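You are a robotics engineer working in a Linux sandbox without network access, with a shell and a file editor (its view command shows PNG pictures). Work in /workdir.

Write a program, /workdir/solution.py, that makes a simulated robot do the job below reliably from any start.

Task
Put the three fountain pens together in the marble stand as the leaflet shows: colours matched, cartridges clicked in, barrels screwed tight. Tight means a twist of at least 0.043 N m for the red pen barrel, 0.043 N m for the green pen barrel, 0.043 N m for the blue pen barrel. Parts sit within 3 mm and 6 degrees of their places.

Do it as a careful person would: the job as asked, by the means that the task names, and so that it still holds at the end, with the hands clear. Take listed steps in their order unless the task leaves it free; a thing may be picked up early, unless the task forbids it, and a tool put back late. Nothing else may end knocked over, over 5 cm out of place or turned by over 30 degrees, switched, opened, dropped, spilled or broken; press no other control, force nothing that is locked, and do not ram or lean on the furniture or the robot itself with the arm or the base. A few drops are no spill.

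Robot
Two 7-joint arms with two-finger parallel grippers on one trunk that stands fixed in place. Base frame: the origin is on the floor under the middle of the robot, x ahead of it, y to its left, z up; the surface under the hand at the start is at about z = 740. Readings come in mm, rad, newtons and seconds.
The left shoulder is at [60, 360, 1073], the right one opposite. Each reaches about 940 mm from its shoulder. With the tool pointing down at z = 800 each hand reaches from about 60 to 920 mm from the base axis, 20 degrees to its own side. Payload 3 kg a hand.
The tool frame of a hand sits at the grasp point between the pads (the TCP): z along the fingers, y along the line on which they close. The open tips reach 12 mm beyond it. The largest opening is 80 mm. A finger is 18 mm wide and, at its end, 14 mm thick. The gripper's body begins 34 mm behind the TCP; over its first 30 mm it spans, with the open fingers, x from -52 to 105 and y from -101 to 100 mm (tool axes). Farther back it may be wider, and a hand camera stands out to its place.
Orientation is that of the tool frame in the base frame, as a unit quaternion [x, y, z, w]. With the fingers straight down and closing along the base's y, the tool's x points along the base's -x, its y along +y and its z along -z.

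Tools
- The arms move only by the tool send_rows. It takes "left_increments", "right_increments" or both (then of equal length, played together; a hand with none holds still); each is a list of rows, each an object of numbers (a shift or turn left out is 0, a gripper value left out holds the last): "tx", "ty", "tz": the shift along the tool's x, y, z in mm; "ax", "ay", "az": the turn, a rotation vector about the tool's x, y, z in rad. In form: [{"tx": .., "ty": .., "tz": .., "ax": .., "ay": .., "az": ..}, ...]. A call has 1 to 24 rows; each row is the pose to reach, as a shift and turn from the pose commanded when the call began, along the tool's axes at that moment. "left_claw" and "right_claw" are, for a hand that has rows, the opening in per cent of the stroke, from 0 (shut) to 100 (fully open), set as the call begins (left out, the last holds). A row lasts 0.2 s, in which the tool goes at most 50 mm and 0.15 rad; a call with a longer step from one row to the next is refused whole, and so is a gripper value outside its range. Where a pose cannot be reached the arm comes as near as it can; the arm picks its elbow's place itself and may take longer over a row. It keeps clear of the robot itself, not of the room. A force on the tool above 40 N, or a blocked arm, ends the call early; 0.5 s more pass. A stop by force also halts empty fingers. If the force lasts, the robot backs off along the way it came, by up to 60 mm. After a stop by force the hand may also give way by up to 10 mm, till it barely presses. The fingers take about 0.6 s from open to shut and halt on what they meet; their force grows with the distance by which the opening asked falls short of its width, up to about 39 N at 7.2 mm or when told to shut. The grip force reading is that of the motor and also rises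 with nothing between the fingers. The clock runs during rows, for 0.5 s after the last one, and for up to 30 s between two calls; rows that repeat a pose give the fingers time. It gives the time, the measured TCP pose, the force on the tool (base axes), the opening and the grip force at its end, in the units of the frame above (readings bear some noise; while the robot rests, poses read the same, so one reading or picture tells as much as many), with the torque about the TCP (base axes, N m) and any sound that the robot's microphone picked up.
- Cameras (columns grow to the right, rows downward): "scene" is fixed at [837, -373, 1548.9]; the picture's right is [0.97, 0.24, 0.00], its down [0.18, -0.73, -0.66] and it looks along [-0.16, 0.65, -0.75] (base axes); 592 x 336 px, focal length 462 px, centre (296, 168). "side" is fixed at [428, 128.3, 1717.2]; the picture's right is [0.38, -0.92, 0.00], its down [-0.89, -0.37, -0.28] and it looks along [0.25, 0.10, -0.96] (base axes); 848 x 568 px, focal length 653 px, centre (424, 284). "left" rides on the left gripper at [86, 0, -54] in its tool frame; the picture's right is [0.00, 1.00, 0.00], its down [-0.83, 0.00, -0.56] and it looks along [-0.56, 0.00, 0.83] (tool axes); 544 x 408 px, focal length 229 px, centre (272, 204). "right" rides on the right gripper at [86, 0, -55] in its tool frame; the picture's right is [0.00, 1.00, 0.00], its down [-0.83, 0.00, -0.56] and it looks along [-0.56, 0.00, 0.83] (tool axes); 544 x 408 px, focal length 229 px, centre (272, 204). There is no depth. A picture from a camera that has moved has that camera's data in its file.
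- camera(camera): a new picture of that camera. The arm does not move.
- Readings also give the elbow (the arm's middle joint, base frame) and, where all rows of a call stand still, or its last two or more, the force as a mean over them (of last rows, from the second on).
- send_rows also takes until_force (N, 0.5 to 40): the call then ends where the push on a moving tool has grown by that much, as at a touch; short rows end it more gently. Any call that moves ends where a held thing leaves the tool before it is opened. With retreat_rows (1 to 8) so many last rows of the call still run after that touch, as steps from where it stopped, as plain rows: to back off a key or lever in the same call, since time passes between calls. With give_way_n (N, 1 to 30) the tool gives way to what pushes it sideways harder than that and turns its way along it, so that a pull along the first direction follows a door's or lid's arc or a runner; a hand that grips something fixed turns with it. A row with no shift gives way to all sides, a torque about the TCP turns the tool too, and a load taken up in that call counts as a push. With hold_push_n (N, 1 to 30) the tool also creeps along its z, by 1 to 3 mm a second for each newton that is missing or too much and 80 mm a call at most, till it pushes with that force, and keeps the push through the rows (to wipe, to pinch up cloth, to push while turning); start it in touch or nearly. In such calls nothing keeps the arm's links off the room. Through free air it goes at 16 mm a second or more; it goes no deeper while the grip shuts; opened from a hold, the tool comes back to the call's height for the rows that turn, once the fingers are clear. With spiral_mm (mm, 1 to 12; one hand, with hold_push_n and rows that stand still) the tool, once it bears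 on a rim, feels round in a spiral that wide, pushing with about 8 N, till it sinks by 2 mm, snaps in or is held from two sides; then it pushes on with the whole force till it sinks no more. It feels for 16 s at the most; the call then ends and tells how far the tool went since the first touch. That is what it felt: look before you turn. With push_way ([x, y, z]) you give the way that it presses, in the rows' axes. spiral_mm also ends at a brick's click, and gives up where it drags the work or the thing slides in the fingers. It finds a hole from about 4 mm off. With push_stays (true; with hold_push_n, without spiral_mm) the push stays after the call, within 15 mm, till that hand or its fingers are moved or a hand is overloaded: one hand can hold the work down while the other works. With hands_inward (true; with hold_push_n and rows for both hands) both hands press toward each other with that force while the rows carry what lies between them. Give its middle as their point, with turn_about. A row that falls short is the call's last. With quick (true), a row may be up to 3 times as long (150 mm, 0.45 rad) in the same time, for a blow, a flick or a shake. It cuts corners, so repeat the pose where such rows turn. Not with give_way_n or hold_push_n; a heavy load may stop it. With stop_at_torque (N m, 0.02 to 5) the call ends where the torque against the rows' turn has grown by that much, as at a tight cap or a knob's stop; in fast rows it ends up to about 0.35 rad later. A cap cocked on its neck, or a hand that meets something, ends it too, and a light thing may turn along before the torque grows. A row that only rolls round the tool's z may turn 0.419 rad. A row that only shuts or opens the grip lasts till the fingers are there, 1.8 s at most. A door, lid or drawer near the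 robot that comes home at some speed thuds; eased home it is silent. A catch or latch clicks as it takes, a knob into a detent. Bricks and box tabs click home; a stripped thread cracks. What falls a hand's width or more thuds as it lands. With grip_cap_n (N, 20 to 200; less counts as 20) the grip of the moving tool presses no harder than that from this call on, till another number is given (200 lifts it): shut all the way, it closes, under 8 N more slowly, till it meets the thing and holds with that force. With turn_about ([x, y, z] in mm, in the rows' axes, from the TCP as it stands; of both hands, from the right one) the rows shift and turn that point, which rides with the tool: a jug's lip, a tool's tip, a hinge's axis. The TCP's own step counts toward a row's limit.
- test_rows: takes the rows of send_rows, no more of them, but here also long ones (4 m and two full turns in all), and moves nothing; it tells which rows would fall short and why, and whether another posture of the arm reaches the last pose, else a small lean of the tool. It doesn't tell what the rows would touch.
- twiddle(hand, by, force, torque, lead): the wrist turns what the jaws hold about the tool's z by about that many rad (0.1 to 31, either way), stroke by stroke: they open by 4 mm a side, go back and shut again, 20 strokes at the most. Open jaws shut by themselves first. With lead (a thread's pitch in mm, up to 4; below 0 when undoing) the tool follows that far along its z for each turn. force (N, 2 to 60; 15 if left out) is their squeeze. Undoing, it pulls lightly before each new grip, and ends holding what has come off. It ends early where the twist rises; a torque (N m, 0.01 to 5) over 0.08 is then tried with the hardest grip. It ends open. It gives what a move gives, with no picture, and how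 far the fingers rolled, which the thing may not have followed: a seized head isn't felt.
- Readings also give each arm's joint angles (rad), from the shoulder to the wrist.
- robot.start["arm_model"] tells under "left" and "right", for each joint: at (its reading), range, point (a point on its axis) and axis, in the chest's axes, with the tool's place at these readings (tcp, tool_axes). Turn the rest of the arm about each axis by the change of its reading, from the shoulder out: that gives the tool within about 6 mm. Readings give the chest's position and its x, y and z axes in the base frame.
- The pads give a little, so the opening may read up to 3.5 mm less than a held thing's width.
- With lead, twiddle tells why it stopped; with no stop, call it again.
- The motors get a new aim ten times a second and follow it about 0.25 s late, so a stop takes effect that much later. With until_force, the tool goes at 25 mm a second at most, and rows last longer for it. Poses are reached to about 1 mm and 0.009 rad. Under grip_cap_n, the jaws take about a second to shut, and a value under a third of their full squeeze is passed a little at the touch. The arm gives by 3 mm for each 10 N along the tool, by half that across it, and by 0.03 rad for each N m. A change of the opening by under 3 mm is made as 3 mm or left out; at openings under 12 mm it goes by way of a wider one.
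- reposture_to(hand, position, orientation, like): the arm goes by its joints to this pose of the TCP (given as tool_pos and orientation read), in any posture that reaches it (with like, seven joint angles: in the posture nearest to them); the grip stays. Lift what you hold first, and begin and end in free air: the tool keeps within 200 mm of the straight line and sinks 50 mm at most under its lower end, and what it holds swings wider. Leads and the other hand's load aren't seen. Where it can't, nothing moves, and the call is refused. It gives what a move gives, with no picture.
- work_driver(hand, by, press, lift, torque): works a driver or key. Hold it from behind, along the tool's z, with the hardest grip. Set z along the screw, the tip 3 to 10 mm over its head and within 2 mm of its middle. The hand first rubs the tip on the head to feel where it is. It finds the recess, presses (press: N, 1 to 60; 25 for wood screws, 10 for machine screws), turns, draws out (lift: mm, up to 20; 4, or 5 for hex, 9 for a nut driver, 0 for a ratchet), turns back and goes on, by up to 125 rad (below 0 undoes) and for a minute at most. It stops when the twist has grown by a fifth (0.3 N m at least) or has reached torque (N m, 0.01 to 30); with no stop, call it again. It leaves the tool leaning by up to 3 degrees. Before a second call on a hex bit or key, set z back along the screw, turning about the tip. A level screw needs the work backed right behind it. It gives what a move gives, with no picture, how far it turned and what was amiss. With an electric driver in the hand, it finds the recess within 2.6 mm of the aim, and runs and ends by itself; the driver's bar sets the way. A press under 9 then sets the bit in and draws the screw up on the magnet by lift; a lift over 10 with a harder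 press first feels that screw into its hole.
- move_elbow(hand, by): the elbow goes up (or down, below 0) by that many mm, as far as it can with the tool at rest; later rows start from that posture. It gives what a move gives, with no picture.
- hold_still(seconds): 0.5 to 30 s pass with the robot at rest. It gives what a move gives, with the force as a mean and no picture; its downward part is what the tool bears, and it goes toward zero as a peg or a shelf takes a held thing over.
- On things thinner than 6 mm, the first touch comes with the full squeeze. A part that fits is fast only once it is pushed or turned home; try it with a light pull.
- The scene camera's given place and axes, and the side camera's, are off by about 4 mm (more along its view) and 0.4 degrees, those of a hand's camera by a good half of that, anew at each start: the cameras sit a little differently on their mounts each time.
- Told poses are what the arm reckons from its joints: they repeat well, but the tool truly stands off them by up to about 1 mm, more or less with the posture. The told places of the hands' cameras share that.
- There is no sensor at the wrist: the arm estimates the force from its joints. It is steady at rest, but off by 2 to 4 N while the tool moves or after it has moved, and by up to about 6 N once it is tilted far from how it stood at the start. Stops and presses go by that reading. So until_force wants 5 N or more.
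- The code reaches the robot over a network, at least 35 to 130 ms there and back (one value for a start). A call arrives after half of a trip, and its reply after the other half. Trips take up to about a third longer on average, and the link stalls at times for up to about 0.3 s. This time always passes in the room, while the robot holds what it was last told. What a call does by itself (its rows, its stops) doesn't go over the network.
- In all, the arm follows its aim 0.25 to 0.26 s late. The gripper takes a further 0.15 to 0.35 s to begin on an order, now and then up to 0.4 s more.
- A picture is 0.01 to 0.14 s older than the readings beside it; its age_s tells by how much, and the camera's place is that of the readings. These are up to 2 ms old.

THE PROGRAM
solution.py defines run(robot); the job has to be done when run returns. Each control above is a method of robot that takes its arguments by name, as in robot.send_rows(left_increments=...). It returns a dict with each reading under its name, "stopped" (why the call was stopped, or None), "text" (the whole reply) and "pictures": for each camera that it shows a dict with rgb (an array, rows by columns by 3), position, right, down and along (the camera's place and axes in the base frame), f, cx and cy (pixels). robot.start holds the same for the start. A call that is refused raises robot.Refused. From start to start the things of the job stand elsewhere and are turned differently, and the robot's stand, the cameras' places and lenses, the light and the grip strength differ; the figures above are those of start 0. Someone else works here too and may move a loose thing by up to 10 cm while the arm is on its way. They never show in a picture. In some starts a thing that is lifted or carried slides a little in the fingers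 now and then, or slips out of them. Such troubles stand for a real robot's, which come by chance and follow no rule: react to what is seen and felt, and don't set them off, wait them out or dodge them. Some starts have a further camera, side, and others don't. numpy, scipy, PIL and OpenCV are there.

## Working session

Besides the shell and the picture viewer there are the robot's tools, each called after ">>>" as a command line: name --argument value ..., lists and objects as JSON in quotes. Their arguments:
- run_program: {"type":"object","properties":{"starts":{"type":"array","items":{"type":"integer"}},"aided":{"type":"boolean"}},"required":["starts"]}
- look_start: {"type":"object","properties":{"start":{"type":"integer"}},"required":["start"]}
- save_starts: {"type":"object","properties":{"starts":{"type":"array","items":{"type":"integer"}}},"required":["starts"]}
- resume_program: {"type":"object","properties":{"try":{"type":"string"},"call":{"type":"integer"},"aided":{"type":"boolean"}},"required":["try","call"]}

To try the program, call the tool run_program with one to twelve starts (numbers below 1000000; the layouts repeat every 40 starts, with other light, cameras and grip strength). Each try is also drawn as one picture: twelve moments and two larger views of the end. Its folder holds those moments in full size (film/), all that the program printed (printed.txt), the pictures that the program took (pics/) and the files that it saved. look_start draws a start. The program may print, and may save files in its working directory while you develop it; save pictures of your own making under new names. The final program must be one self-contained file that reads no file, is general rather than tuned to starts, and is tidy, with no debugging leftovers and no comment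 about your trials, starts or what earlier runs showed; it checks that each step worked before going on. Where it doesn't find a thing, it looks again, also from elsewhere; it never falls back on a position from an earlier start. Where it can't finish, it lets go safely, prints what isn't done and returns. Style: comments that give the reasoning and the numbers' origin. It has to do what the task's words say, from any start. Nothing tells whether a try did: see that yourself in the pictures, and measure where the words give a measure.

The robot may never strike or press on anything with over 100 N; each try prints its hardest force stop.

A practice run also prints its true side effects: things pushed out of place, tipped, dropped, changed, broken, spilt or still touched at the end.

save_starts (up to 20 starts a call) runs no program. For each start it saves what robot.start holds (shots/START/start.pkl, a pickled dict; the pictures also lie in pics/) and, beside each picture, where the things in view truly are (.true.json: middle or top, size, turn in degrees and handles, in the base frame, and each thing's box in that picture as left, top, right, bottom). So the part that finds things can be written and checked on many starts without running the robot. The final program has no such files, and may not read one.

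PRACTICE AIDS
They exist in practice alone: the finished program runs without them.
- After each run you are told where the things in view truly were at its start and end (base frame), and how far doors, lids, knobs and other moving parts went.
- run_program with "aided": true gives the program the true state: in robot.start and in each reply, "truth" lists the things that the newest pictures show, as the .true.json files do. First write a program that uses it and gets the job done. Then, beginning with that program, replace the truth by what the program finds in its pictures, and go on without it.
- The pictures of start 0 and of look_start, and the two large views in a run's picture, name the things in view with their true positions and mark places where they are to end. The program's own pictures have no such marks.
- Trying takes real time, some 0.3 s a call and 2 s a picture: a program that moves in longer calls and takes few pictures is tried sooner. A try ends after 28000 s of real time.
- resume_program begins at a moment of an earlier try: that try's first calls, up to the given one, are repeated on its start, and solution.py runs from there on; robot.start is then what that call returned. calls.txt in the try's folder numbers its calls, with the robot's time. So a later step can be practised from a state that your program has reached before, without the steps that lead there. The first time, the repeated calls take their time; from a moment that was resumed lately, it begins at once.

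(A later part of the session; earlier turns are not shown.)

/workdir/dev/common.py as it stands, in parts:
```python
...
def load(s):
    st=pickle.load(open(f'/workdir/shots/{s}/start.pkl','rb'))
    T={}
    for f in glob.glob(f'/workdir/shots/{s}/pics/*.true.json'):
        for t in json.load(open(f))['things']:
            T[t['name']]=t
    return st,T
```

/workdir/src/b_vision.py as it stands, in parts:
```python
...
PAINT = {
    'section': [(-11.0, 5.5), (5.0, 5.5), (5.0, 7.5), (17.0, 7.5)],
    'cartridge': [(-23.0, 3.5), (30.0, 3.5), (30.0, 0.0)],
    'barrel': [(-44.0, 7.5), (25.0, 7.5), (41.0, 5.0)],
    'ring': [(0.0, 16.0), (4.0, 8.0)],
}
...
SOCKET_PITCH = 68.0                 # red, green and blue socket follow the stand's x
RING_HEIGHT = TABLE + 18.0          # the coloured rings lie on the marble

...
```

```bash
cd /workdir; cat dev/common.py dev/data.py dev/vt.py dev/shape.py dev/kin.py dev/lib0.py dev/mont.py
```

```text
import json,glob,pickle,numpy as np,cv2
def load(s):
    st=pickle.load(open(f'/workdir/shots/{s}/start.pkl','rb'))
    T={}
    for f in glob.glob(f'/workdir/shots/{s}/pics/*.true.json'):
        for t in json.load(open(f))['things']:
            T[t['name']]=t
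    return st,T
import glob,pickle,numpy as np,cv2
from common import load
def views(run):
    out=[]
    for f in sorted(glob.glob(run+'/v*.pkl')):
        d=pickle.load(open(f,'rb')); d['file']=f; out.append(d)
    return out
def truth_of(s):
    return load(s%40)[1]
STARTS=[40,42,44,47,49,53,57,63,68,73]
import sys,time
from data import *
exec(open('../src/a_head.py').read()+open('../src/b_vision.py').read())
def true_things(T):
    out=[]
    S=T['marble pen stand']; out.append(Thing('stand',None,[*S['centre'][:2],RING_HEIGHT],turn(UP*np.radians(S['yaw']))))
    for c in COLOURS:
        n=T[c+' nib section']; a=np.radians(n['yaw']+90)
        out.append(Thing('section',c,[*n['centre'][:2],761.3],frame([np.cos(a),np.sin(a),0],UP)))
        out.append(Thing('cartridge',c,T[c+' ink cartridge']['centre'],np.eye(3),16.))
        out.append(Thing('barrel',c,T[c+' pen barrel']['centre'],np.eye(3)))
    return out
def leeway(t):
    if t.kind=='stand': return np.array([9,9,.5,.002,.002,.1])
    if abs(t.axis[2])<.5: return np.array([.7,9,9,.2,.01,1e-6])
    return np.array([9,9,.7,.01,.01,1e-6])
def draw(view,things,sc=3,crop=None):
    im=cv2.resize(view.rgb[...,::-1].astype(np.uint8),None,fx=sc,fy=sc,interpolation=cv2.INTER_CUBIC)
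    for t in things:
        e=Edges(t,view,2.0)
        eye=(view.pose()[0]-t.place)@t.axes
        for c,o,pr in t.shapes():
            for p in view.project(t.place+(outline(pr,eye-o,1.0)[0]+o)@t.axes.T):
                if abs(p).max()<2000: cv2.circle(im,tuple((p*sc).astype(int).tolist()),0,(255,255,0),-1)
        for p in e.found: cv2.circle(im,tuple((p*sc).astype(int).tolist()),1,(0,255,255),-1)
    if crop: im=im[crop[1]*sc:crop[3]*sc,crop[0]*sc:crop[2]*sc]
    return im
if __name__=='__main__':
    res={}
    for s in STARTS:
        t0=time.time()
        mount=np.zeros(6); V=[View(d['pic'],mount) for d in views(f'../runs/014_start{s}')]
        T=true_things(truth_of(s))
        F=fit(T,[leeway(t) for t in T],V,np.array([2.5]*3+[.005]*3))
        res[s]=(mount,[(f.place,f.axes) for f in F])
        E=np.array([f.place-t.place for f,t in zip(F,T)])
        print(s,'mount',mount[:3].round(2),np.degrees(mount[3:]).round(2),'err mean',E.mean(0).round(2),'sd',E.std(0).round(2),'agree',' '.join('%.2f'%agreement(f,V) for f in F),'%.1fs'%(time.time()-t0))
        if s==44: cv2.imwrite('m.png',np.vstack([draw(V[k],F,3,(20,0,524,250)) for k in (6,7,8)]))
    pickle.dump(res,open('cal.pkl','wb'))
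from vt import *
import collections
PAINT['ring']=[(0,16.),(1.0,16.),(8,0.)]
exec(sys.argv[1] if len(sys.argv)>1 else '')
acc=collections.defaultdict(list); Z=collections.defaultdict(list); M=[]
for s in STARTS:
    mount=np.zeros(6); V=[View(d['pic'],mount) for d in views(f'../runs/014_start{s}')]
    T=true_things(truth_of(s))
    L=[leeway(t) for t in T]
    for l,t in zip(L,T): l[0 if t.kind=='section' else 2]=2
    F=fit(T,L,V,np.array([2.5]*3+[.005]*3))
    dz=(V[2].told_axes@mount[:3])[2]
    M.append(np.r_[mount,dz])
    for f,t in zip(F,T):
        Z[f.kind].append(np.r_[f.place[2]-t.place[2]-dz,(f.place-t.place-np.mean([a.place-b.place for a,b in zip(F,T)],0))@t.axis])
        for v in V[3:]:
            d=norm(v.pose()[0]-f.place)
            if d>260: continue
            e=Edges(f,v,3.0); m=e.misses(f)*d/v.focal*0.9
            for p,x in zip(e.points,m):
                if f.kind=='stand':
                    k=round(p[0]/68); q=p-[68*k,0,0]
                    acc[f.kind,round(p[2],1),'all'].append(x)
                    if k and abs(q[0])>12: acc[f.kind,0,'outer' if q[0]*k>0 else 'inner'].append(x)
                else:
                    vs=[a for a,b in f.shapes()[0][2]]
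                    if min(abs(p[2]-a) for a in vs)<1e-6: acc[f.kind,round(p[2],1),'arc'].append(x)
                    else: acc[f.kind,np.floor(p[2]/5)*5+2.5,'flank'].append(x)
for k in sorted(acc): print(k,len(acc[k]),'%.2f'%-np.median(acc[k]),'iqr %.2f'%np.subtract(*np.percentile(acc[k],[75,25])))
for k in Z: print(k,'z true(if mount unbiased)-model, along',np.mean(Z[k],0).round(2),np.std(Z[k],0).round(2))
print(np.mean(M,0).round(4),np.std(M,0).round(4))
import numpy as np
from scipy.spatial.transform import Rotation as Rot
def rodr(a,t):
    K=np.array([[0,-a[2],a[1]],[a[2],0,-a[0]],[-a[1],a[0],0]])
    return np.eye(3)+np.sin(t)*K+(1-np.cos(t))*K@K
class Kin:
    def __init__(s,start,h):
        m=start['arm_model'][h]; c=np.array(start['chest position']); A=np.array(start['chest axes']).T
        s.at=np.array(m['at']); s.rng=np.array(m['range'])
        s.pt=np.array(m['point'])@A.T+c; s.ax=np.array(m['axis'])@A.T; s.ax/=np.linalg.norm(s.ax,axis=1)[:,None]
        s.tcp=A@np.array(m['tcp'])+c; s.R=Rot.from_matrix(A@np.array(m['tool_axes']).T).as_matrix()
    def fk(s,q):
        R=np.eye(3); t=np.zeros(3); P=[];Z=[]
        for i in range(7):
            p=R@s.pt[i]+t; z=R@s.ax[i]; P.append(p); Z.append(z)
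            Q=rodr(z,q[i]-s.at[i]); R=Q@R; t=Q@(t-p)+p
        return R@s.tcp+t,R@s.R,np.array(P),np.array(Z)
    def ik(s,p,R,q0,margin=0.06,it=60):
        q=np.array(q0,float)
        for k in range(it):
            x,Q,P,Z=s.fk(q)
            e=np.r_[p-x,200*Rot.from_matrix(R@Q.T).as_rotvec()]
            n=np.linalg.norm(e)
            if n<0.3: break
            J=np.vstack([np.cross(Z,x-P).T,200*Z.T])
            dq=J.T@np.linalg.solve(J@J.T+np.eye(6)*(10+n*3),e)
            dq*=min(1,0.4/np.abs(dq).max())
            q=np.clip(q+dq,s.rng[:,0]+margin,s.rng[:,1]-margin)
        return q,n
    def posture(s,p,R,q0):
        q=np.array(q0,float)
        for k in range(80):
            x,Q,P,Z=s.fk(q)
            e=np.r_[p-x,200*Rot.from_matrix(R@Q.T).as_rotvec()]
            n=np.linalg.norm(e)
            J=np.vstack([np.cross(Z,x-P).T,200*Z.T])
            w=30 if k<50 else 0
            J=np.vstack([J,w*np.eye(7)[2]]); e=np.r_[e,-w*q[2]]
            dq=np.linalg.solve(J.T@J+np.eye(7)*(10+n*3),J.T@e)
            dq*=min(1,0.3/max(1e-9,np.abs(dq).max()))
            q=np.clip(q+dq,s.rng[:,0]+.06,s.rng[:,1]-.06)
        return q,n
import numpy as np, cv2, pickle, time
from scipy.spatial.transform import Rotation as Rot
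def Rz(a): return Rot.from_rotvec([0,0,a]).as_matrix()
def Ry(a): return Rot.from_rotvec([0,a,0]).as_matrix()
def Rx(a): return Rot.from_rotvec([a,0,0]).as_matrix()
def frame(z,x):
    z=np.array(z,float);x=np.array(x,float);return np.array([x,np.cross(z,x),z]).T
DOWN=np.diag([-1.,1,-1])
KEYS=('tx','ty','tz','ax','ay','az')
class Bot:
    def __init__(s,robot):
        s.r=robot; s.last=robot.start; s.n=0
        s.cmd={h:s.pose(h) for h in('left','right')}
    def pose(s,h):
        return np.array(s.last[h+'_tool_pos'],float),Rot.from_quat(s.last[h+'_orientation']).as_matrix()
    def extra(s,r):
        return [l for l in r['text'].split('\n') if not l.startswith(('left_','right_','chest','time','left joints','right joints'))]
    def took(s,r,h=None,reset=False):
        s.last=r
        if reset:
            s.cmd[h]=s.pose(h)
        return r
    def say(s,h,what=''):
        r=s.last; q,Q=s.pose(h); p,R=s.cmd[h]
        print('%6.1f'%r['time'],what,h,'at',q.round(1),'err',(q-p).round(2),'ang',np.degrees(Rot.from_matrix(Q@R.T).as_rotvec()).round(2),'F',r[h+'_force'],'M',r[h+'_moment'],'w',r[h+'_grip_width'],r[h+'_grip_force'],s.extra(r))
    def go(s,h,p=None,R=None,claw=None,step=45,astep=0.14,hold=0,**kw):
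        if p is None: p=s.cmd[h][0]
        p=np.array(p,float)
        while True:
            p0,R0=s.cmd[h]
            if R is None: R=R0
            d=R0.T@(p-p0); w=Rot.from_matrix(R0.T@R).as_rotvec()
            n=max(1,int(np.ceil(max(np.linalg.norm(d)/step,np.linalg.norm(w)/astep))))
            m=min(n,24-hold)
            rows=[dict(zip(KEYS,map(float,np.r_[d,w]*(i+1)/n))) for i in range(m)]
            rows+= [rows[-1]]*hold
            a={h+'_increments':rows}; a.update(kw)
            if claw is not None: a[h+'_claw']=claw
            r=s.took(s.r.send_rows(**a))
            s.cmd[h]=(p0+R0@d*m/n,R0@Rot.from_rotvec(w*m/n).as_matrix())
            s.say(h,'go')
            if r['stopped'] or 'hold_push_n' in kw: s.cmd[h]=s.pose(h)
            if m==n or r['stopped']: return r
    def look(s,cam,name=None):
        r=s.r.camera(camera=cam)
        p=r['pictures'][cam]
        s.n+=1
        pickle.dump(dict(pic=p,last={k:v for k,v in s.last.items() if k!='pictures'},truth=r.get('truth')),open('v%02d_%s.pkl'%(s.n,name or cam),'wb'))
        return r
def truth(r):
    return {x['name']:x for x in r['truth']}
def travel(b,h,p,R=None,seg=0.9):
    K=Kin(b.r.start,h); p=np.array(p,float)
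    p0,R0=b.cmd[h]
    if R is None: R=R0
    w=Rot.from_matrix(R@R0.T).as_rotvec()
    n=max(1,int(np.ceil(np.linalg.norm(w)/seg)))
    q=np.array(b.last[h+'_joint angles'])
    for i in range(1,n+1):
        pi=p0+(p-p0)*i/n; Ri=Rot.from_rotvec(w*i/n).as_matrix()@R0
        q,e=K.posture(pi,Ri,q)
        r=b.took(b.r.reposture_to(hand=h,position=[float(v) for v in pi],orientation=[float(v) for v in Rot.from_matrix(Ri).as_quat()],like=[float(v) for v in q]))
        b.cmd[h]=(pi,Ri); b.say(h,'travel')
        print('        q',q.round(2),'e %.1f'%e,'got',np.round(r[h+'_joint angles'],2),'elbow',r[h+'_elbow'])
        if r['stopped']: raise SystemExit
def grip(b,h,mm,**kw):
    return b.go(h,claw=mm/0.8,**kw)
def fine(b,h,p,R=None,n=3):
    p=np.array(p,float)
    for k in range(n):
        q,Q=b.pose(h); c,C=b.cmd[h]
        if np.abs(q-p).max()<0.3: break
        b.go(h,c+(p-q)*(0.8 if np.abs(q-p).max()<1.5 else 1))
import sys,cv2,numpy as np,pickle
def rd(f):
    if f.endswith('.pkl'):
        d=pickle.load(open(f,'rb')); return np.ascontiguousarray((d['pic'] if 'pic' in d else d)['rgb'][...,::-1])
    return cv2.imread(f)
def mont(fs,out,cols=3,scale=1.0,crop=None):
    ims=[]
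    for f in fs:
        im=rd(f)
        if crop: im=im[crop[1]:crop[3],crop[0]:crop[2]]
        im=cv2.resize(im,None,fx=scale,fy=scale,interpolation=cv2.INTER_CUBIC)
        cv2.putText(im,f.split('/')[-1],(4,16),0,0.5,(0,255,255),1)
        ims.append(im)
    h=max(i.shape[0] for i in ims); w=max(i.shape[1] for i in ims)
    ims=[cv2.copyMakeBorder(i,0,h-i.shape[0],0,w-i.shape[1],0) for i in ims]
    while len(ims)%cols: ims.append(np.zeros_like(ims[0]))
    cv2.imwrite(out,np.vstack([np.hstack(ims[i:i+cols]) for i in range(0,len(ims),cols)]))
if __name__=='__main__':
    crop=None
    a=sys.argv[1:]
    cols=int(a[0]); sc=float(a[1]); a=a[2:]
    if ',' in a[0]: crop=list(map(int,a[0].split(','))); a=a[1:]
    mont(a,'/workdir/dev/m.png',cols,sc,crop)
```

View /workdir/start0/pics/000_side.png

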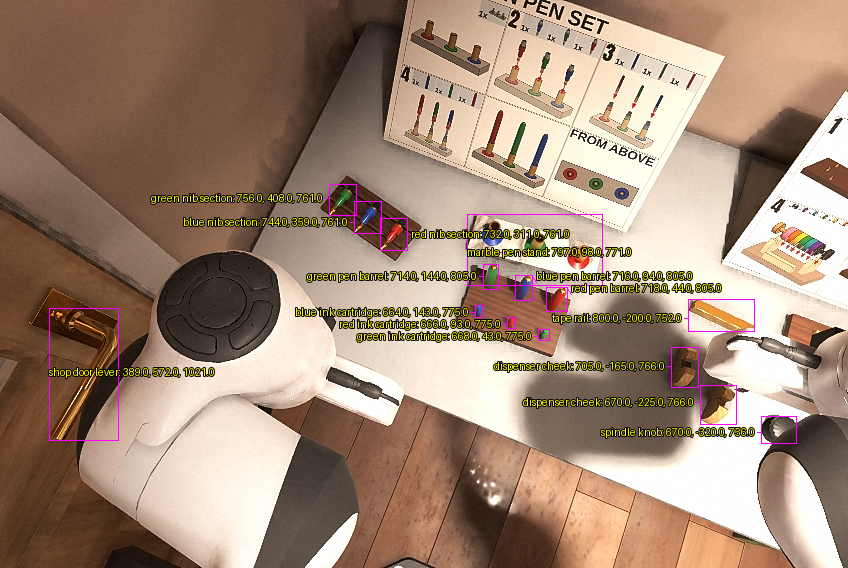

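View /workdir/start0/pics/000_scene.png

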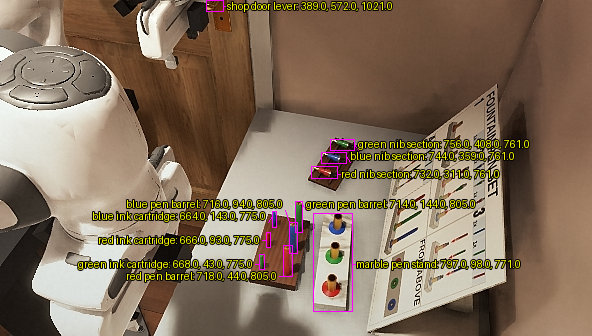

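```bash
cd /workdir/dev; cat lay.py; python3 lay.py; python3 - <<'E'
from common import *
st,T=load(0)
for k,v in T.items(): print(k,v)
print(st.keys()); print(st['pictures'].keys())
E
```

```text
from common import *
for s in range(40):
    st,T=load(s)
    c=np.array(st['chest position']); A=np.array(st['chest axes'])
    sh={h:(np.array(st['arm_model'][h]['point'][1])@A+c)[:2] for h in('left','right')}
    def d(p): return '%3.0f/%3.0f'%tuple(np.linalg.norm(np.array(p)[:2]-sh[h]) for h in('left','right'))
    S=T.get('marble pen stand'); 
    u=np.array([np.cos(np.radians(S['yaw'])),np.sin(np.radians(S['yaw']))])
    so=[np.array(S['centre'][:2])+u*k*68 for k in(-1,0,1)]
    def far(k):
        P=[T[n]['centre'] for n in T if k in n]
        return '%3.0f/%3.0f'%tuple(max(np.linalg.norm(np.array(p)[:2]-sh[h]) for p in P) for h in('left','right')) if P else '-'
    b=T.get('blue pen barrel',{}); n=T.get('blue nib section',{})
    print(s,'stand',S['centre'],S['yaw'],'sock',*[d(p) for p in so],'| nib',n.get('centre'),n.get('yaw'),far('nib'),'| bar',b.get('centre'),b.get('yaw'),far('cartr'),far('barrel'), 'side' in st['pictures'])
0 stand [797.0, 98.0, 771.0] 96.0 sock 814/840 782/868 755/899 | nib [744.0, 359.0, 761.0] -104.0 698/1036 | bar [716.0, 94.0, 805.0] -178.0 686/786 730/826 True
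1 stand [737.0, 251.0, 771.0] 85.0 sock 694/864 686/912 684/963 | nib [630.0, 215.0, 761.0] -93.0 599/847 | bar [732.0, 21.0, 805.0] -160.0 759/734 790/783 True
2 stand [749.0, 268.0, 771.0] -73.0 sock 670/964 695/933 726/905 | nib [570.0, 299.0, 761.0] -93.0 520/875 | bar [696.0, 61.0, 805.0] -178.0 684/750 726/791 True
3 stand [800.0, 274.0, 771.0] 71.0 sock 733/916 745/974 762/1034 | nib [669.0, 403.0, 761.0] -97.0 622/1019 | bar [635.0, 173.0, 805.0] 169.0 564/797 612/824 True
4 stand [792.0, 423.0, 771.0] -81.0 sock 733/1115 734/1072 742/1031 | nib [576.0, 378.0, 761.0] -102.0 530/947 | bar [761.0, 190.0, 805.0] 146.0 695/925 740/938 True
5 stand [749.0, 191.0, 771.0] 89.0 sock 727/841 709/882 697/927 | nib [642.0, 277.0, 761.0] -95.0 592/902 | bar [646.0, 38.0, 805.0] 154.0 623/730 673/752 True
6 stand [798.0, 94.0, 771.0] 69.0 sock 786/814 784/867 789/922 | nib [665.0, 299.0, 761.0] -89.0 616/932 | bar [636.0, 103.0, 805.0] -150.0 646/699 671/747 True
7 stand [846.0, -211.0, 771.0] 53.0 sock 972/751 971/800 975/851 | nib [820.0, -19.0, 761.0] -138.0 868/881 | bar [660.0, -234.0, 805.0] 114.0 818/654 863/662 True
8 stand [742.0, 5.0, 771.0] 101.0 sock 813/757 769/774 729/797 | nib [661.0, 328.0, 761.0] -96.0 606/954 | bar [626.0, 112.0, 805.0] 170.0 584/746 632/776 True
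9 stand [911.0, -183.0, 771.0] -178.0 sock 1066/936 1010/869 954/802 | nib [732.0, -71.0, 761.0] -139.0 814/780 | bar [605.0, -295.0, 805.0] 135.0 808/563 857/590 True
10 stand [785.0, 136.0, 771.0] 51.0 sock 736/814 759/878 787/944 | nib [640.0, 424.0, 761.0] -95.0 595/1017 | bar [641.0, 76.0, 805.0] 172.0 619/729 665/763 True
11 stand [790.0, 226.0, 771.0] 79.0 sock 745/885 742/936 746/989 | nib [605.0, 400.0, 761.0] -86.0 549/974 | bar [721.0, 18.0, 805.0] -158.0 753/721 782/770 True
12 stand [803.0, 175.0, 771.0] 108.0 sock 804/897 766/916 732/939 | nib [717.0, 392.0, 761.0] -61.0 681/1017 | bar [684.0, 83.0, 805.0] 171.0 651/767 698/802 True
13 stand [771.0, 170.0, 771.0] 107.0 sock 774/866 736/887 702/912 | nib [741.0, 387.0, 761.0] -88.0 684/1048 | bar [777.0, -33.0, 805.0] -165.0 819/749 853/798 True
14 stand [754.0, 327.0, 771.0] -98.0 sock 704/1031 695/977 692/923 | nib [592.0, 348.0, 761.0] -114.0 553/934 | bar [725.0, 120.0, 805.0] -168.0 695/797 735/842 True
15 stand [753.0, 373.0, 771.0] -78.0 sock 684/1049 693/1009 709/972 | nib [595.0, 436.0, 761.0] -89.0 549/1001 | bar [751.0, 88.0, 805.0] 148.0 705/850 753/869 True
16 stand [765.0, 137.0, 771.0] -116.0 sock 752/923 739/863 732/804 | nib [672.0, 337.0, 761.0] -58.0 642/944 | bar [625.0, -12.0, 805.0] 169.0 652/664 696/698 True
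17 stand [700.0, 139.0, 771.0] 4.0 sock 615/756 677/812 740/869 | nib [734.0, 378.0, 761.0] -118.0 700/1048 | bar [728.0, -22.0, 805.0] 160.0 731/754 779/785 True
18 stand [791.0, 112.0, 771.0] 73.0 sock 777/819 772/870 773/923 | nib [742.0, 394.0, 761.0] -60.0 707/1033 | bar [633.0, 78.0, 805.0] 154.0 591/746 641/766 True
19 stand [744.0, 214.0, 771.0] 108.0 sock 736/870 699/893 668/921 | nib [609.0, 306.0, 761.0] -92.0 558/904 | bar [731.0, -16.0, 805.0] 164.0 734/756 782/790 True
20 stand [787.0, 238.0, 771.0] -94.0 sock 733/989 737/941 747/896 | nib [615.0, 439.0, 761.0] -73.0 570/1005 | bar [674.0, 113.0, 805.0] 155.0 617/799 666/820 True
21 stand [710.0, 194.0, 771.0] -14.0 sock 602/817 670/854 738/895 | nib [679.0, 358.0, 761.0] -54.0 649/961 | bar [669.0, 18.0, 805.0] 159.0 659/729 707/757 True
22 stand [763.0, 153.0, 771.0] 83.0 sock 747/825 732/870 724/918 | nib [701.0, 356.0, 761.0] -86.0 647/996 | bar [642.0, 99.0, 805.0] 153.0 593/769 642/787 True
23 stand [670.0, -447.0, 771.0] 60.0 sock 1040/594 1012/616 987/645 | nib [751.0, -129.0, 761.0] -103.0 867/757 | bar [574.0, -286.0, 805.0] 138.0 787/530 836/558 True
24 stand [749.0, 232.0, 771.0] -95.0 sock 698/959 701/909 711/861 | nib [636.0, 236.0, 761.0] -79.0 610/858 | bar [743.0, -56.0, 805.0] 176.0 782/731 824/772 True
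25 stand [780.0, 235.0, 771.0] 128.0 sock 783/935 731/934 682/938 | nib [721.0, 453.0, 761.0] -73.0 678/1076 | bar [622.0, 95.0, 805.0] 175.0 595/726 640/759 True
26 stand [777.0, 324.0, 771.0] -102.0 sock 731/1048 718/991 710/936 | nib [625.0, 346.0, 761.0] -106.0 580/951 | bar [641.0, 134.0, 805.0] 161.0 577/784 628/807 True
27 stand [794.0, 165.0, 771.0] -81.0 sock 734/935 759/903 789/874 | nib [654.0, 197.0, 761.0] -87.0 634/847 | bar [641.0, -42.0, 805.0] 178.0 695/649 734/690 True
28 stand [778.0, 187.0, 771.0] 44.0 sock 704/835 738/903 777/970 | nib [595.0, 213.0, 761.0] -88.0 572/821 | bar [649.0, -16.0, 805.0] 158.0 661/695 709/722 True
29 stand [743.0, 187.0, 771.0] -92.0 sock 693/921 705/875 722/832 | nib [588.0, 331.0, 761.0] -99.0 536/914 | bar [662.0, -21.0, 805.0] -144.0 743/648 759/698 True
30 stand [791.0, 15.0, 771.0] 85.0 sock 834/788 808/822 787/860 | nib [675.0, 267.0, 761.0] -105.0 630/922 | bar [656.0, 10.0, 805.0] 146.0 646/730 695/747 True
31 stand [772.0, 227.0, 771.0] -59.0 sock 681/936 724/923 771/915 | nib [591.0, 407.0, 761.0] -114.0 559/982 | bar [637.0, 132.0, 805.0] -165.0 613/738 652/781 True
32 stand [761.0, 335.0, 771.0] -123.0 sock 739/1054 701/987 669/921 | nib [597.0, 263.0, 761.0] -82.0 562/856 | bar [622.0, 87.0, 805.0] 177.0 602/717 646/752 True
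33 stand [777.0, -16.0, 771.0] 89.0 sock 842/767 810/795 781/828 | nib [751.0, 306.0, 761.0] -89.0 700/995 | bar [649.0, 93.0, 805.0] -152.0 660/705 687/753 True
34 stand [759.0, 0.0, 771.0] 88.0 sock 817/756 786/787 760/822 | nib [622.0, 300.0, 761.0] -125.0 591/916 | bar [640.0, 103.0, 805.0] -165.0 631/720 667/764 True
35 stand [806.0, -313.0, 771.0] -107.0 sock 978/774 1005/748 1035/726 | nib [730.0, -116.0, 761.0] -134.0 831/759 | bar [613.0, -320.0, 805.0] 120.0 836/581 886/600 True
36 stand [777.0, 176.0, 771.0] 128.0 sock 795/899 740/895 688/896 | nib [614.0, 390.0, 761.0] -82.0 561/969 | bar [643.0, 188.0, 805.0] -174.0 584/794 629/832 True
37 stand [732.0, 268.0, 771.0] 98.0 sock 700/883 678/920 663/961 | nib [627.0, 269.0, 761.0] -89.0 585/885 | bar [643.0, -34.0, 805.0] 152.0 661/687 710/710 True
38 stand [816.0, 356.0, 771.0] 95.0 sock 765/1000 756/1041 753/1085 | nib [611.0, 255.0, 761.0] -71.0 587/851 | bar [678.0, 44.0, 805.0] 169.0 663/741 709/774 True
39 stand [751.0, 1.0, 771.0] -103.0 sock 764/826 778/780 798/737 | nib [739.0, 235.0, 761.0] -101.0 693/944 | bar [662.0, 54.0, 805.0] 179.0 655/723 698/762 True
marble pen stand {'name': 'marble pen stand', 'centre': [797.0, 98.0, 771.0], 'size': [200.0, 60.0, 62.0], 'yaw': 96.0, 'tilt': 0, 'foot_top_z': [740.0, 802.0], 'box': [153, 247, 241, 283]}
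red nib section {'name': 'red nib section', 'centre': [732.0, 311.0, 761.0], 'size': [15.0, 15.0, 62.0], 'yaw': -104.0, 'tilt': 90, 'foot_top_z': [754.0, 769.0], 'box': [282, 235, 293, 257]}
green nib section {'name': 'green nib section', 'centre': [756.0, 408.0, 761.0], 'size': [15.0, 15.0, 62.0], 'yaw': -104.0, 'tilt': 90, 'foot_top_z': [754.0, 769.0], 'box': [324, 244, 337, 264]}
blue nib section {'name': 'blue nib section', 'centre': [744.0, 359.0, 761.0], 'size': [15.0, 15.0, 62.0], 'yaw': -104.0, 'tilt': 90, 'foot_top_z': [754.0, 769.0], 'box': [304, 240, 315, 260]}
red ink cartridge {'name': 'red ink cartridge', 'centre': [666.0, 93.0, 775.0], 'size': [7.0, 7.0, 60.0], 'yaw': -178.0, 'tilt': 0, 'foot_top_z': [745.0, 805.0], 'box': [171, 219, 183, 237]}
red pen barrel {'name': 'red pen barrel', 'centre': [718.0, 44.0, 805.0], 'size': [15.0, 15.0, 88.0], 'yaw': -178.0, 'tilt': 0, 'foot_top_z': [761.0, 849.0], 'box': [142, 237, 167, 276]}
green ink cartridge {'name': 'green ink cartridge', 'centre': [668.0, 43.0, 775.0], 'size': [7.0, 7.0, 60.0], 'yaw': -178.0, 'tilt': 0, 'foot_top_z': [745.0, 805.0], 'box': [144, 220, 158, 238]}
green pen barrel {'name': 'green pen barrel', 'centre': [714.0, 144.0, 805.0], 'size': [15.0, 15.0, 88.0], 'yaw': -178.0, 'tilt': 0, 'foot_top_z': [761.0, 849.0], 'box': [197, 236, 214, 274]}
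blue ink cartridge {'name': 'blue ink cartridge', 'centre': [664.0, 143.0, 775.0], 'size': [7.0, 7.0, 60.0], 'yaw': -178.0, 'tilt': 0, 'foot_top_z': [745.0, 805.0], 'box': [198, 219, 208, 236]}
blue pen barrel {'name': 'blue pen barrel', 'centre': [716.0, 94.0, 805.0], 'size': [15.0, 15.0, 88.0], 'yaw': -178.0, 'tilt': 0, 'foot_top_z': [761.0, 849.0], 'box': [169, 237, 190, 275]}
shop door lever {'name': 'shop door lever', 'centre': [389.0, 572.0, 1021.0], 'handles': [[358.0, 494.0, 1022.0]], 'moves': 'turns', 'axis': [0.0, -1.0, 0.0], 'pivot': [428.0, 552.0, 1020.0], 'now': -0.0, 'shut_open': [0.0, 40.0]}
dispenser cheek {'name': 'dispenser cheek', 'centre': [705.0, -165.0, 766.0], 'size': [14.0, 54.0, 52.0], 'yaw': -83.0, 'tilt': 0, 'foot_top_z': [740.0, 792.0], 'box': [41, 219, 79, 253]}
spindle knob {'name': 'spindle knob', 'centre': [670.0, -320.0, 756.0], 'size': [38.0, 38.0, 33.0], 'yaw': -180.0, 'tilt': 0, 'foot_top_z': [740.0, 773.0]}
tape rail {'name': 'tape rail', 'centre': [800.0, -200.0, 752.0], 'size': [90.0, 14.0, 24.0], 'yaw': -95.0, 'tilt': 0, 'foot_top_z': [740.0, 763.0], 'box': [45, 257, 94, 270]}
tape spindle {'name': 'tape spindle', 'centre': [670.0, -420.0, 809.0], 'size': [38.0, 38.0, 138.0], 'yaw': -180.0, 'tilt': 0, 'foot_top_z': [740.0, 878.0]}
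dict_keys(['stopped', 'text', 'time', 'left_tool_pos', 'left_orientation', 'left_force', 'left_moment', 'left_grip_width', 'left_grip_force', 'left_joint angles', 'left_elbow', 'right_tool_pos', 'right_orientation', 'right_force', 'right_moment', 'right_grip_width', 'right_grip_force', 'right_joint angles', 'right_elbow', 'chest position', 'chest axes', 'pictures', 'arm_model'])
dict_keys(['scene', 'right', 'left', 'side'])
```

```bash
cd /workdir; python3 - <<'E'
import re
s=open('src/b_vision.py').read()
s=s.replace("""    'section': [(-11.0, 5.5), (5.0, 5.5), (5.0, 7.5), (17.0, 7.5)],
    'cartridge': [(-23.0, 3.5), (30.0, 3.5), (30.0, 0.0)],
    'barrel': [(-44.0, 7.5), (25.0, 7.5), (41.0, 5.0)],
    'ring': [(0.0, 16.0), (4.0, 8.0)],""","""    'section': [(-11.0, 5.0), (5.0, 5.8), (5.0, 7.5), (17.0, 7.5)],
    'cartridge': [(-23.0, 3.5), (30.0, 3.5), (30.0, 0.0)],
    'barrel': [(-44.0, 7.5), (14.0, 7.5), (30.0, 6.8), (42.0, 5.0)],
    'ring': [(0.0, 16.5), (1.0, 16.5), (8.0, 0.0)],""")
s=s.replace("RING_HEIGHT = TABLE + 18.0 ","RING_HEIGHT = TABLE + 21.0 ")
open('src/b_vision.py','w').write(s)
s=open('dev/shape.py').read().replace("PAINT['ring']=[(0,16.),(1.0,16.),(8,0.)]\n","")
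open('dev/shape.py','w').write(s)
E
cd dev; python3 shape.py
```

```text
('barrel', np.float64(-44.0), 'arc') 1489 0.11 iqr 0.56
('barrel', np.float64(-42.5), 'flank') 532 -0.21 iqr 0.58
('barrel', np.float64(-37.5), 'flank') 663 -0.18 iqr 0.50
('barrel', np.float64(-32.5), 'flank') 647 -0.17 iqr 0.49
('barrel', np.float64(-27.5), 'flank') 642 -0.09 iqr 0.47
('barrel', np.float64(-22.5), 'flank') 652 -0.08 iqr 0.57
('barrel', np.float64(-17.5), 'flank') 614 -0.09 iqr 0.61
('barrel', np.float64(-12.5), 'flank') 706 -0.14 iqr 0.67
('barrel', np.float64(-7.5), 'flank') 643 -0.17 iqr 0.68
('barrel', np.float64(-2.5), 'flank') 638 -0.22 iqr 0.69
('barrel', np.float64(2.5), 'flank') 631 -0.25 iqr 0.73
('barrel', np.float64(7.5), 'flank') 637 -0.30 iqr 0.71
('barrel', np.float64(12.5), 'flank') 675 -0.30 iqr 0.69
('barrel', np.float64(14.0), 'arc') 43 -0.05 iqr 0.71
('barrel', np.float64(17.5), 'flank') 536 -0.20 iqr 0.70
('barrel', np.float64(22.5), 'flank') 631 -0.14 iqr 0.62
('barrel', np.float64(27.5), 'flank') 579 -0.14 iqr 0.51
('barrel', np.float64(30.0), 'arc') 146 -0.11 iqr 0.55
('barrel', np.float64(32.5), 'flank') 539 0.09 iqr 0.54
('barrel', np.float64(37.5), 'flank') 337 0.10 iqr 0.54
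('barrel', np.float64(42.0), 'arc') 676 0.43 iqr 0.58
('barrel', np.float64(42.5), 'flank') 12 0.19 iqr 0.31
('cartridge', np.float64(-14.0), 'arc') 540 0.03 iqr 0.44
('cartridge', np.float64(-12.5), 'flank') 405 0.01 iqr 0.41
('cartridge', np.float64(-7.5), 'flank') 508 -0.02 iqr 0.45
('cartridge', np.float64(-2.5), 'flank') 464 0.05 iqr 0.45
('cartridge', np.float64(2.5), 'flank') 504 0.13 iqr 0.48
('cartridge', np.float64(7.5), 'flank') 480 0.16 iqr 0.46
('cartridge', np.float64(12.5), 'flank') 482 0.18 iqr 0.47
('cartridge', np.float64(17.5), 'flank') 498 0.21 iqr 0.45
('cartridge', np.float64(22.5), 'flank') 470 0.22 iqr 0.43
('cartridge', np.float64(27.5), 'flank') 495 0.19 iqr 0.55
('cartridge', np.float64(30.0), 'arc') 529 0.05 iqr 0.50
('section', np.float64(-12.5), 'flank') 56 -0.16 iqr 0.45
('section', np.float64(-11.0), 'arc') 372 0.20 iqr 0.89
('section', np.float64(-7.5), 'flank') 222 0.04 iqr 0.43
('section', np.float64(-2.5), 'flank') 300 0.05 iqr 0.34
('section', np.float64(2.5), 'flank') 293 0.17 iqr 0.86
('section', np.float64(5.0), 'arc') 404 0.16 iqr 1.12
('section', np.float64(7.5), 'flank') 298 0.27 iqr 0.45
('section', np.float64(12.5), 'flank') 276 0.27 iqr 0.39
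('section', np.float64(17.0), 'arc') 704 -0.06 iqr 0.46
('section', np.float64(17.5), 'flank') 122 0.34 iqr 0.36
('stand', np.float64(0.0), 'all') 1040 0.18 iqr 0.29
('stand', 0, 'inner') 379 0.23 iqr 0.31
('stand', 0, 'outer') 259 0.25 iqr 0.41
('stand', np.float64(0.2), 'all') 64 0.17 iqr 0.35
('stand', np.float64(0.8), 'all') 64 0.18 iqr 0.39
('stand', np.float64(1.0), 'all') 782 0.41 iqr 0.45
stand z true(if mount unbiased)-model, along [1.77 0.6 ] [1.81 0.24]
section z true(if mount unbiased)-model, along [ 0.75 -0.23] [1.88 0.33]
cartridge z true(if mount unbiased)-model, along [ 0.2  -0.97] [1.8  0.46]
barrel z true(if mount unbiased)-model, along [2.36 1.19] [1.96 0.59]
[-3.9800e-01  5.7280e-01  1.7350e+00  1.1000e-03  1.5000e-03 -3.0000e-04
 -1.1124e+00] [1.7918 1.3624 1.9259 0.0022 0.0023 0.0035 1.6972]
```

```bash
cd /workdir; ls runs/013_start1/ runs/013_start1/pics runs/005_start1 runs/008_start1 runs/014_start44; python3 - <<'E'
import json,glob
for f in sorted(glob.glob('/workdir/runs/014_start44/pics/*.json'))[:3]: print(f, open(f).read()[:600])
E
```

```text
runs/005_start1:
calls.txt
film
film.png
pics
printed.txt
solution.py
v01_left.pkl
v02_left.pkl
v03_left.pkl
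v04_left.pkl
v05_left.pkl
v06_right.pkl
v07_left.pkl
v08_right.pkl
v09_left.pkl
v10_right.pkl
v11_right.pkl
v12_left.pkl
v13_right.pkl
v14_left.pkl
v15_right.pkl
v16_left.pkl
v17_right.pkl
v18_left.pkl
v19_left.pkl

runs/008_start1:
calls.txt
film
film.png
pics
printed.txt
solution.py
v01_left.pkl
v02_left.pkl
v03_left.pkl
v04_left.pkl
v05_left.pkl
v06_left.pkl

runs/013_start1/:
calls.txt
film
film.png
pics
printed.txt
solution.py

runs/013_start1/pics:
000_left.json
000_left.png
000_right.json
000_right.png
000_scene.json
000_scene.png
000_side.json
000_side.png
010_left.json
010_left.png
013_left.json
013_left.png
015_left.json
015_left.png
018_left.json
018_left.png
021_left.json
021_left.png
029_left.json
029_left.png
031_left.json
031_left.png
033_left.json
033_left.png
037_left.json
037_left.png
039_left.json
039_left.png
051_left.json
051_left.png
053_left.json
053_left.png
056_left.json
056_left.png
059_left.json
059_left.png
062_left.json
062_left.png
073_left.json
073_left.png
075_left.json
075_left.png
078_left.json
078_left.png
081_left.json
081_left.png
084_left.json
084_left.png
091_left.json
091_left.png
093_left.json
093_left.png
095_left.json
095_left.png
098_left.json
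098_left.png
100_left.json
100_left.png
103_left.json
103_left.png

runs/014_start44:
calls.txt
film
film.png
pics
printed.txt
solution.py
v01_over.pkl
v02_over.pkl
v03_cal.pkl
v04_cal.pkl
v05_cal.pkl
v06_cal.pkl
v07_stand.pkl
v08_tray.pkl
v09_rack.pkl
v10_rack.pkl
/workdir/runs/014_start44/pics/000_left.json {"position": [282.1, 416.8, 1110.0], "right": [0.0002, 1.0, -0.0022], "down": [0.8254, 0.001, 0.5646], "along": [0.5646, -0.002, -0.8254], "f": 229.3, "cx": 272.0, "cy": 204.0, "age_s": 0.03}
/workdir/runs/014_start44/pics/000_right.json {"position": [370.4, -496.1, 1042.8], "right": [-0.001, 1.0, -0.0004], "down": [0.8275, 0.0011, 0.5614], "along": [0.5614, 0.0002, -0.8275], "f": 229.3, "cx": 272.0, "cy": 204.0, "age_s": 0.025}
/workdir/runs/014_start44/pics/000_scene.json {"position": [71.9, -903.3, 1812.1], "right": [0.9069, -0.4213, 0.0], "down": [-0.2772, -0.5966, -0.7532], "along": [0.3173, 0.6831, -0.6578], "f": 461.6, "cx": 296.0, "cy": 168.0, "age_s": 0.074}
```

```bash
cd /workdir; python3 dev/mont.py 2 3 120,40,420,260 runs/014_start44/v09_rack.pkl runs/014_start44/v10_rack.pkl runs/014_start44/v07_stand.pkl runs/014_start44/v08_tray.pkl
```

```text
(no output)
```

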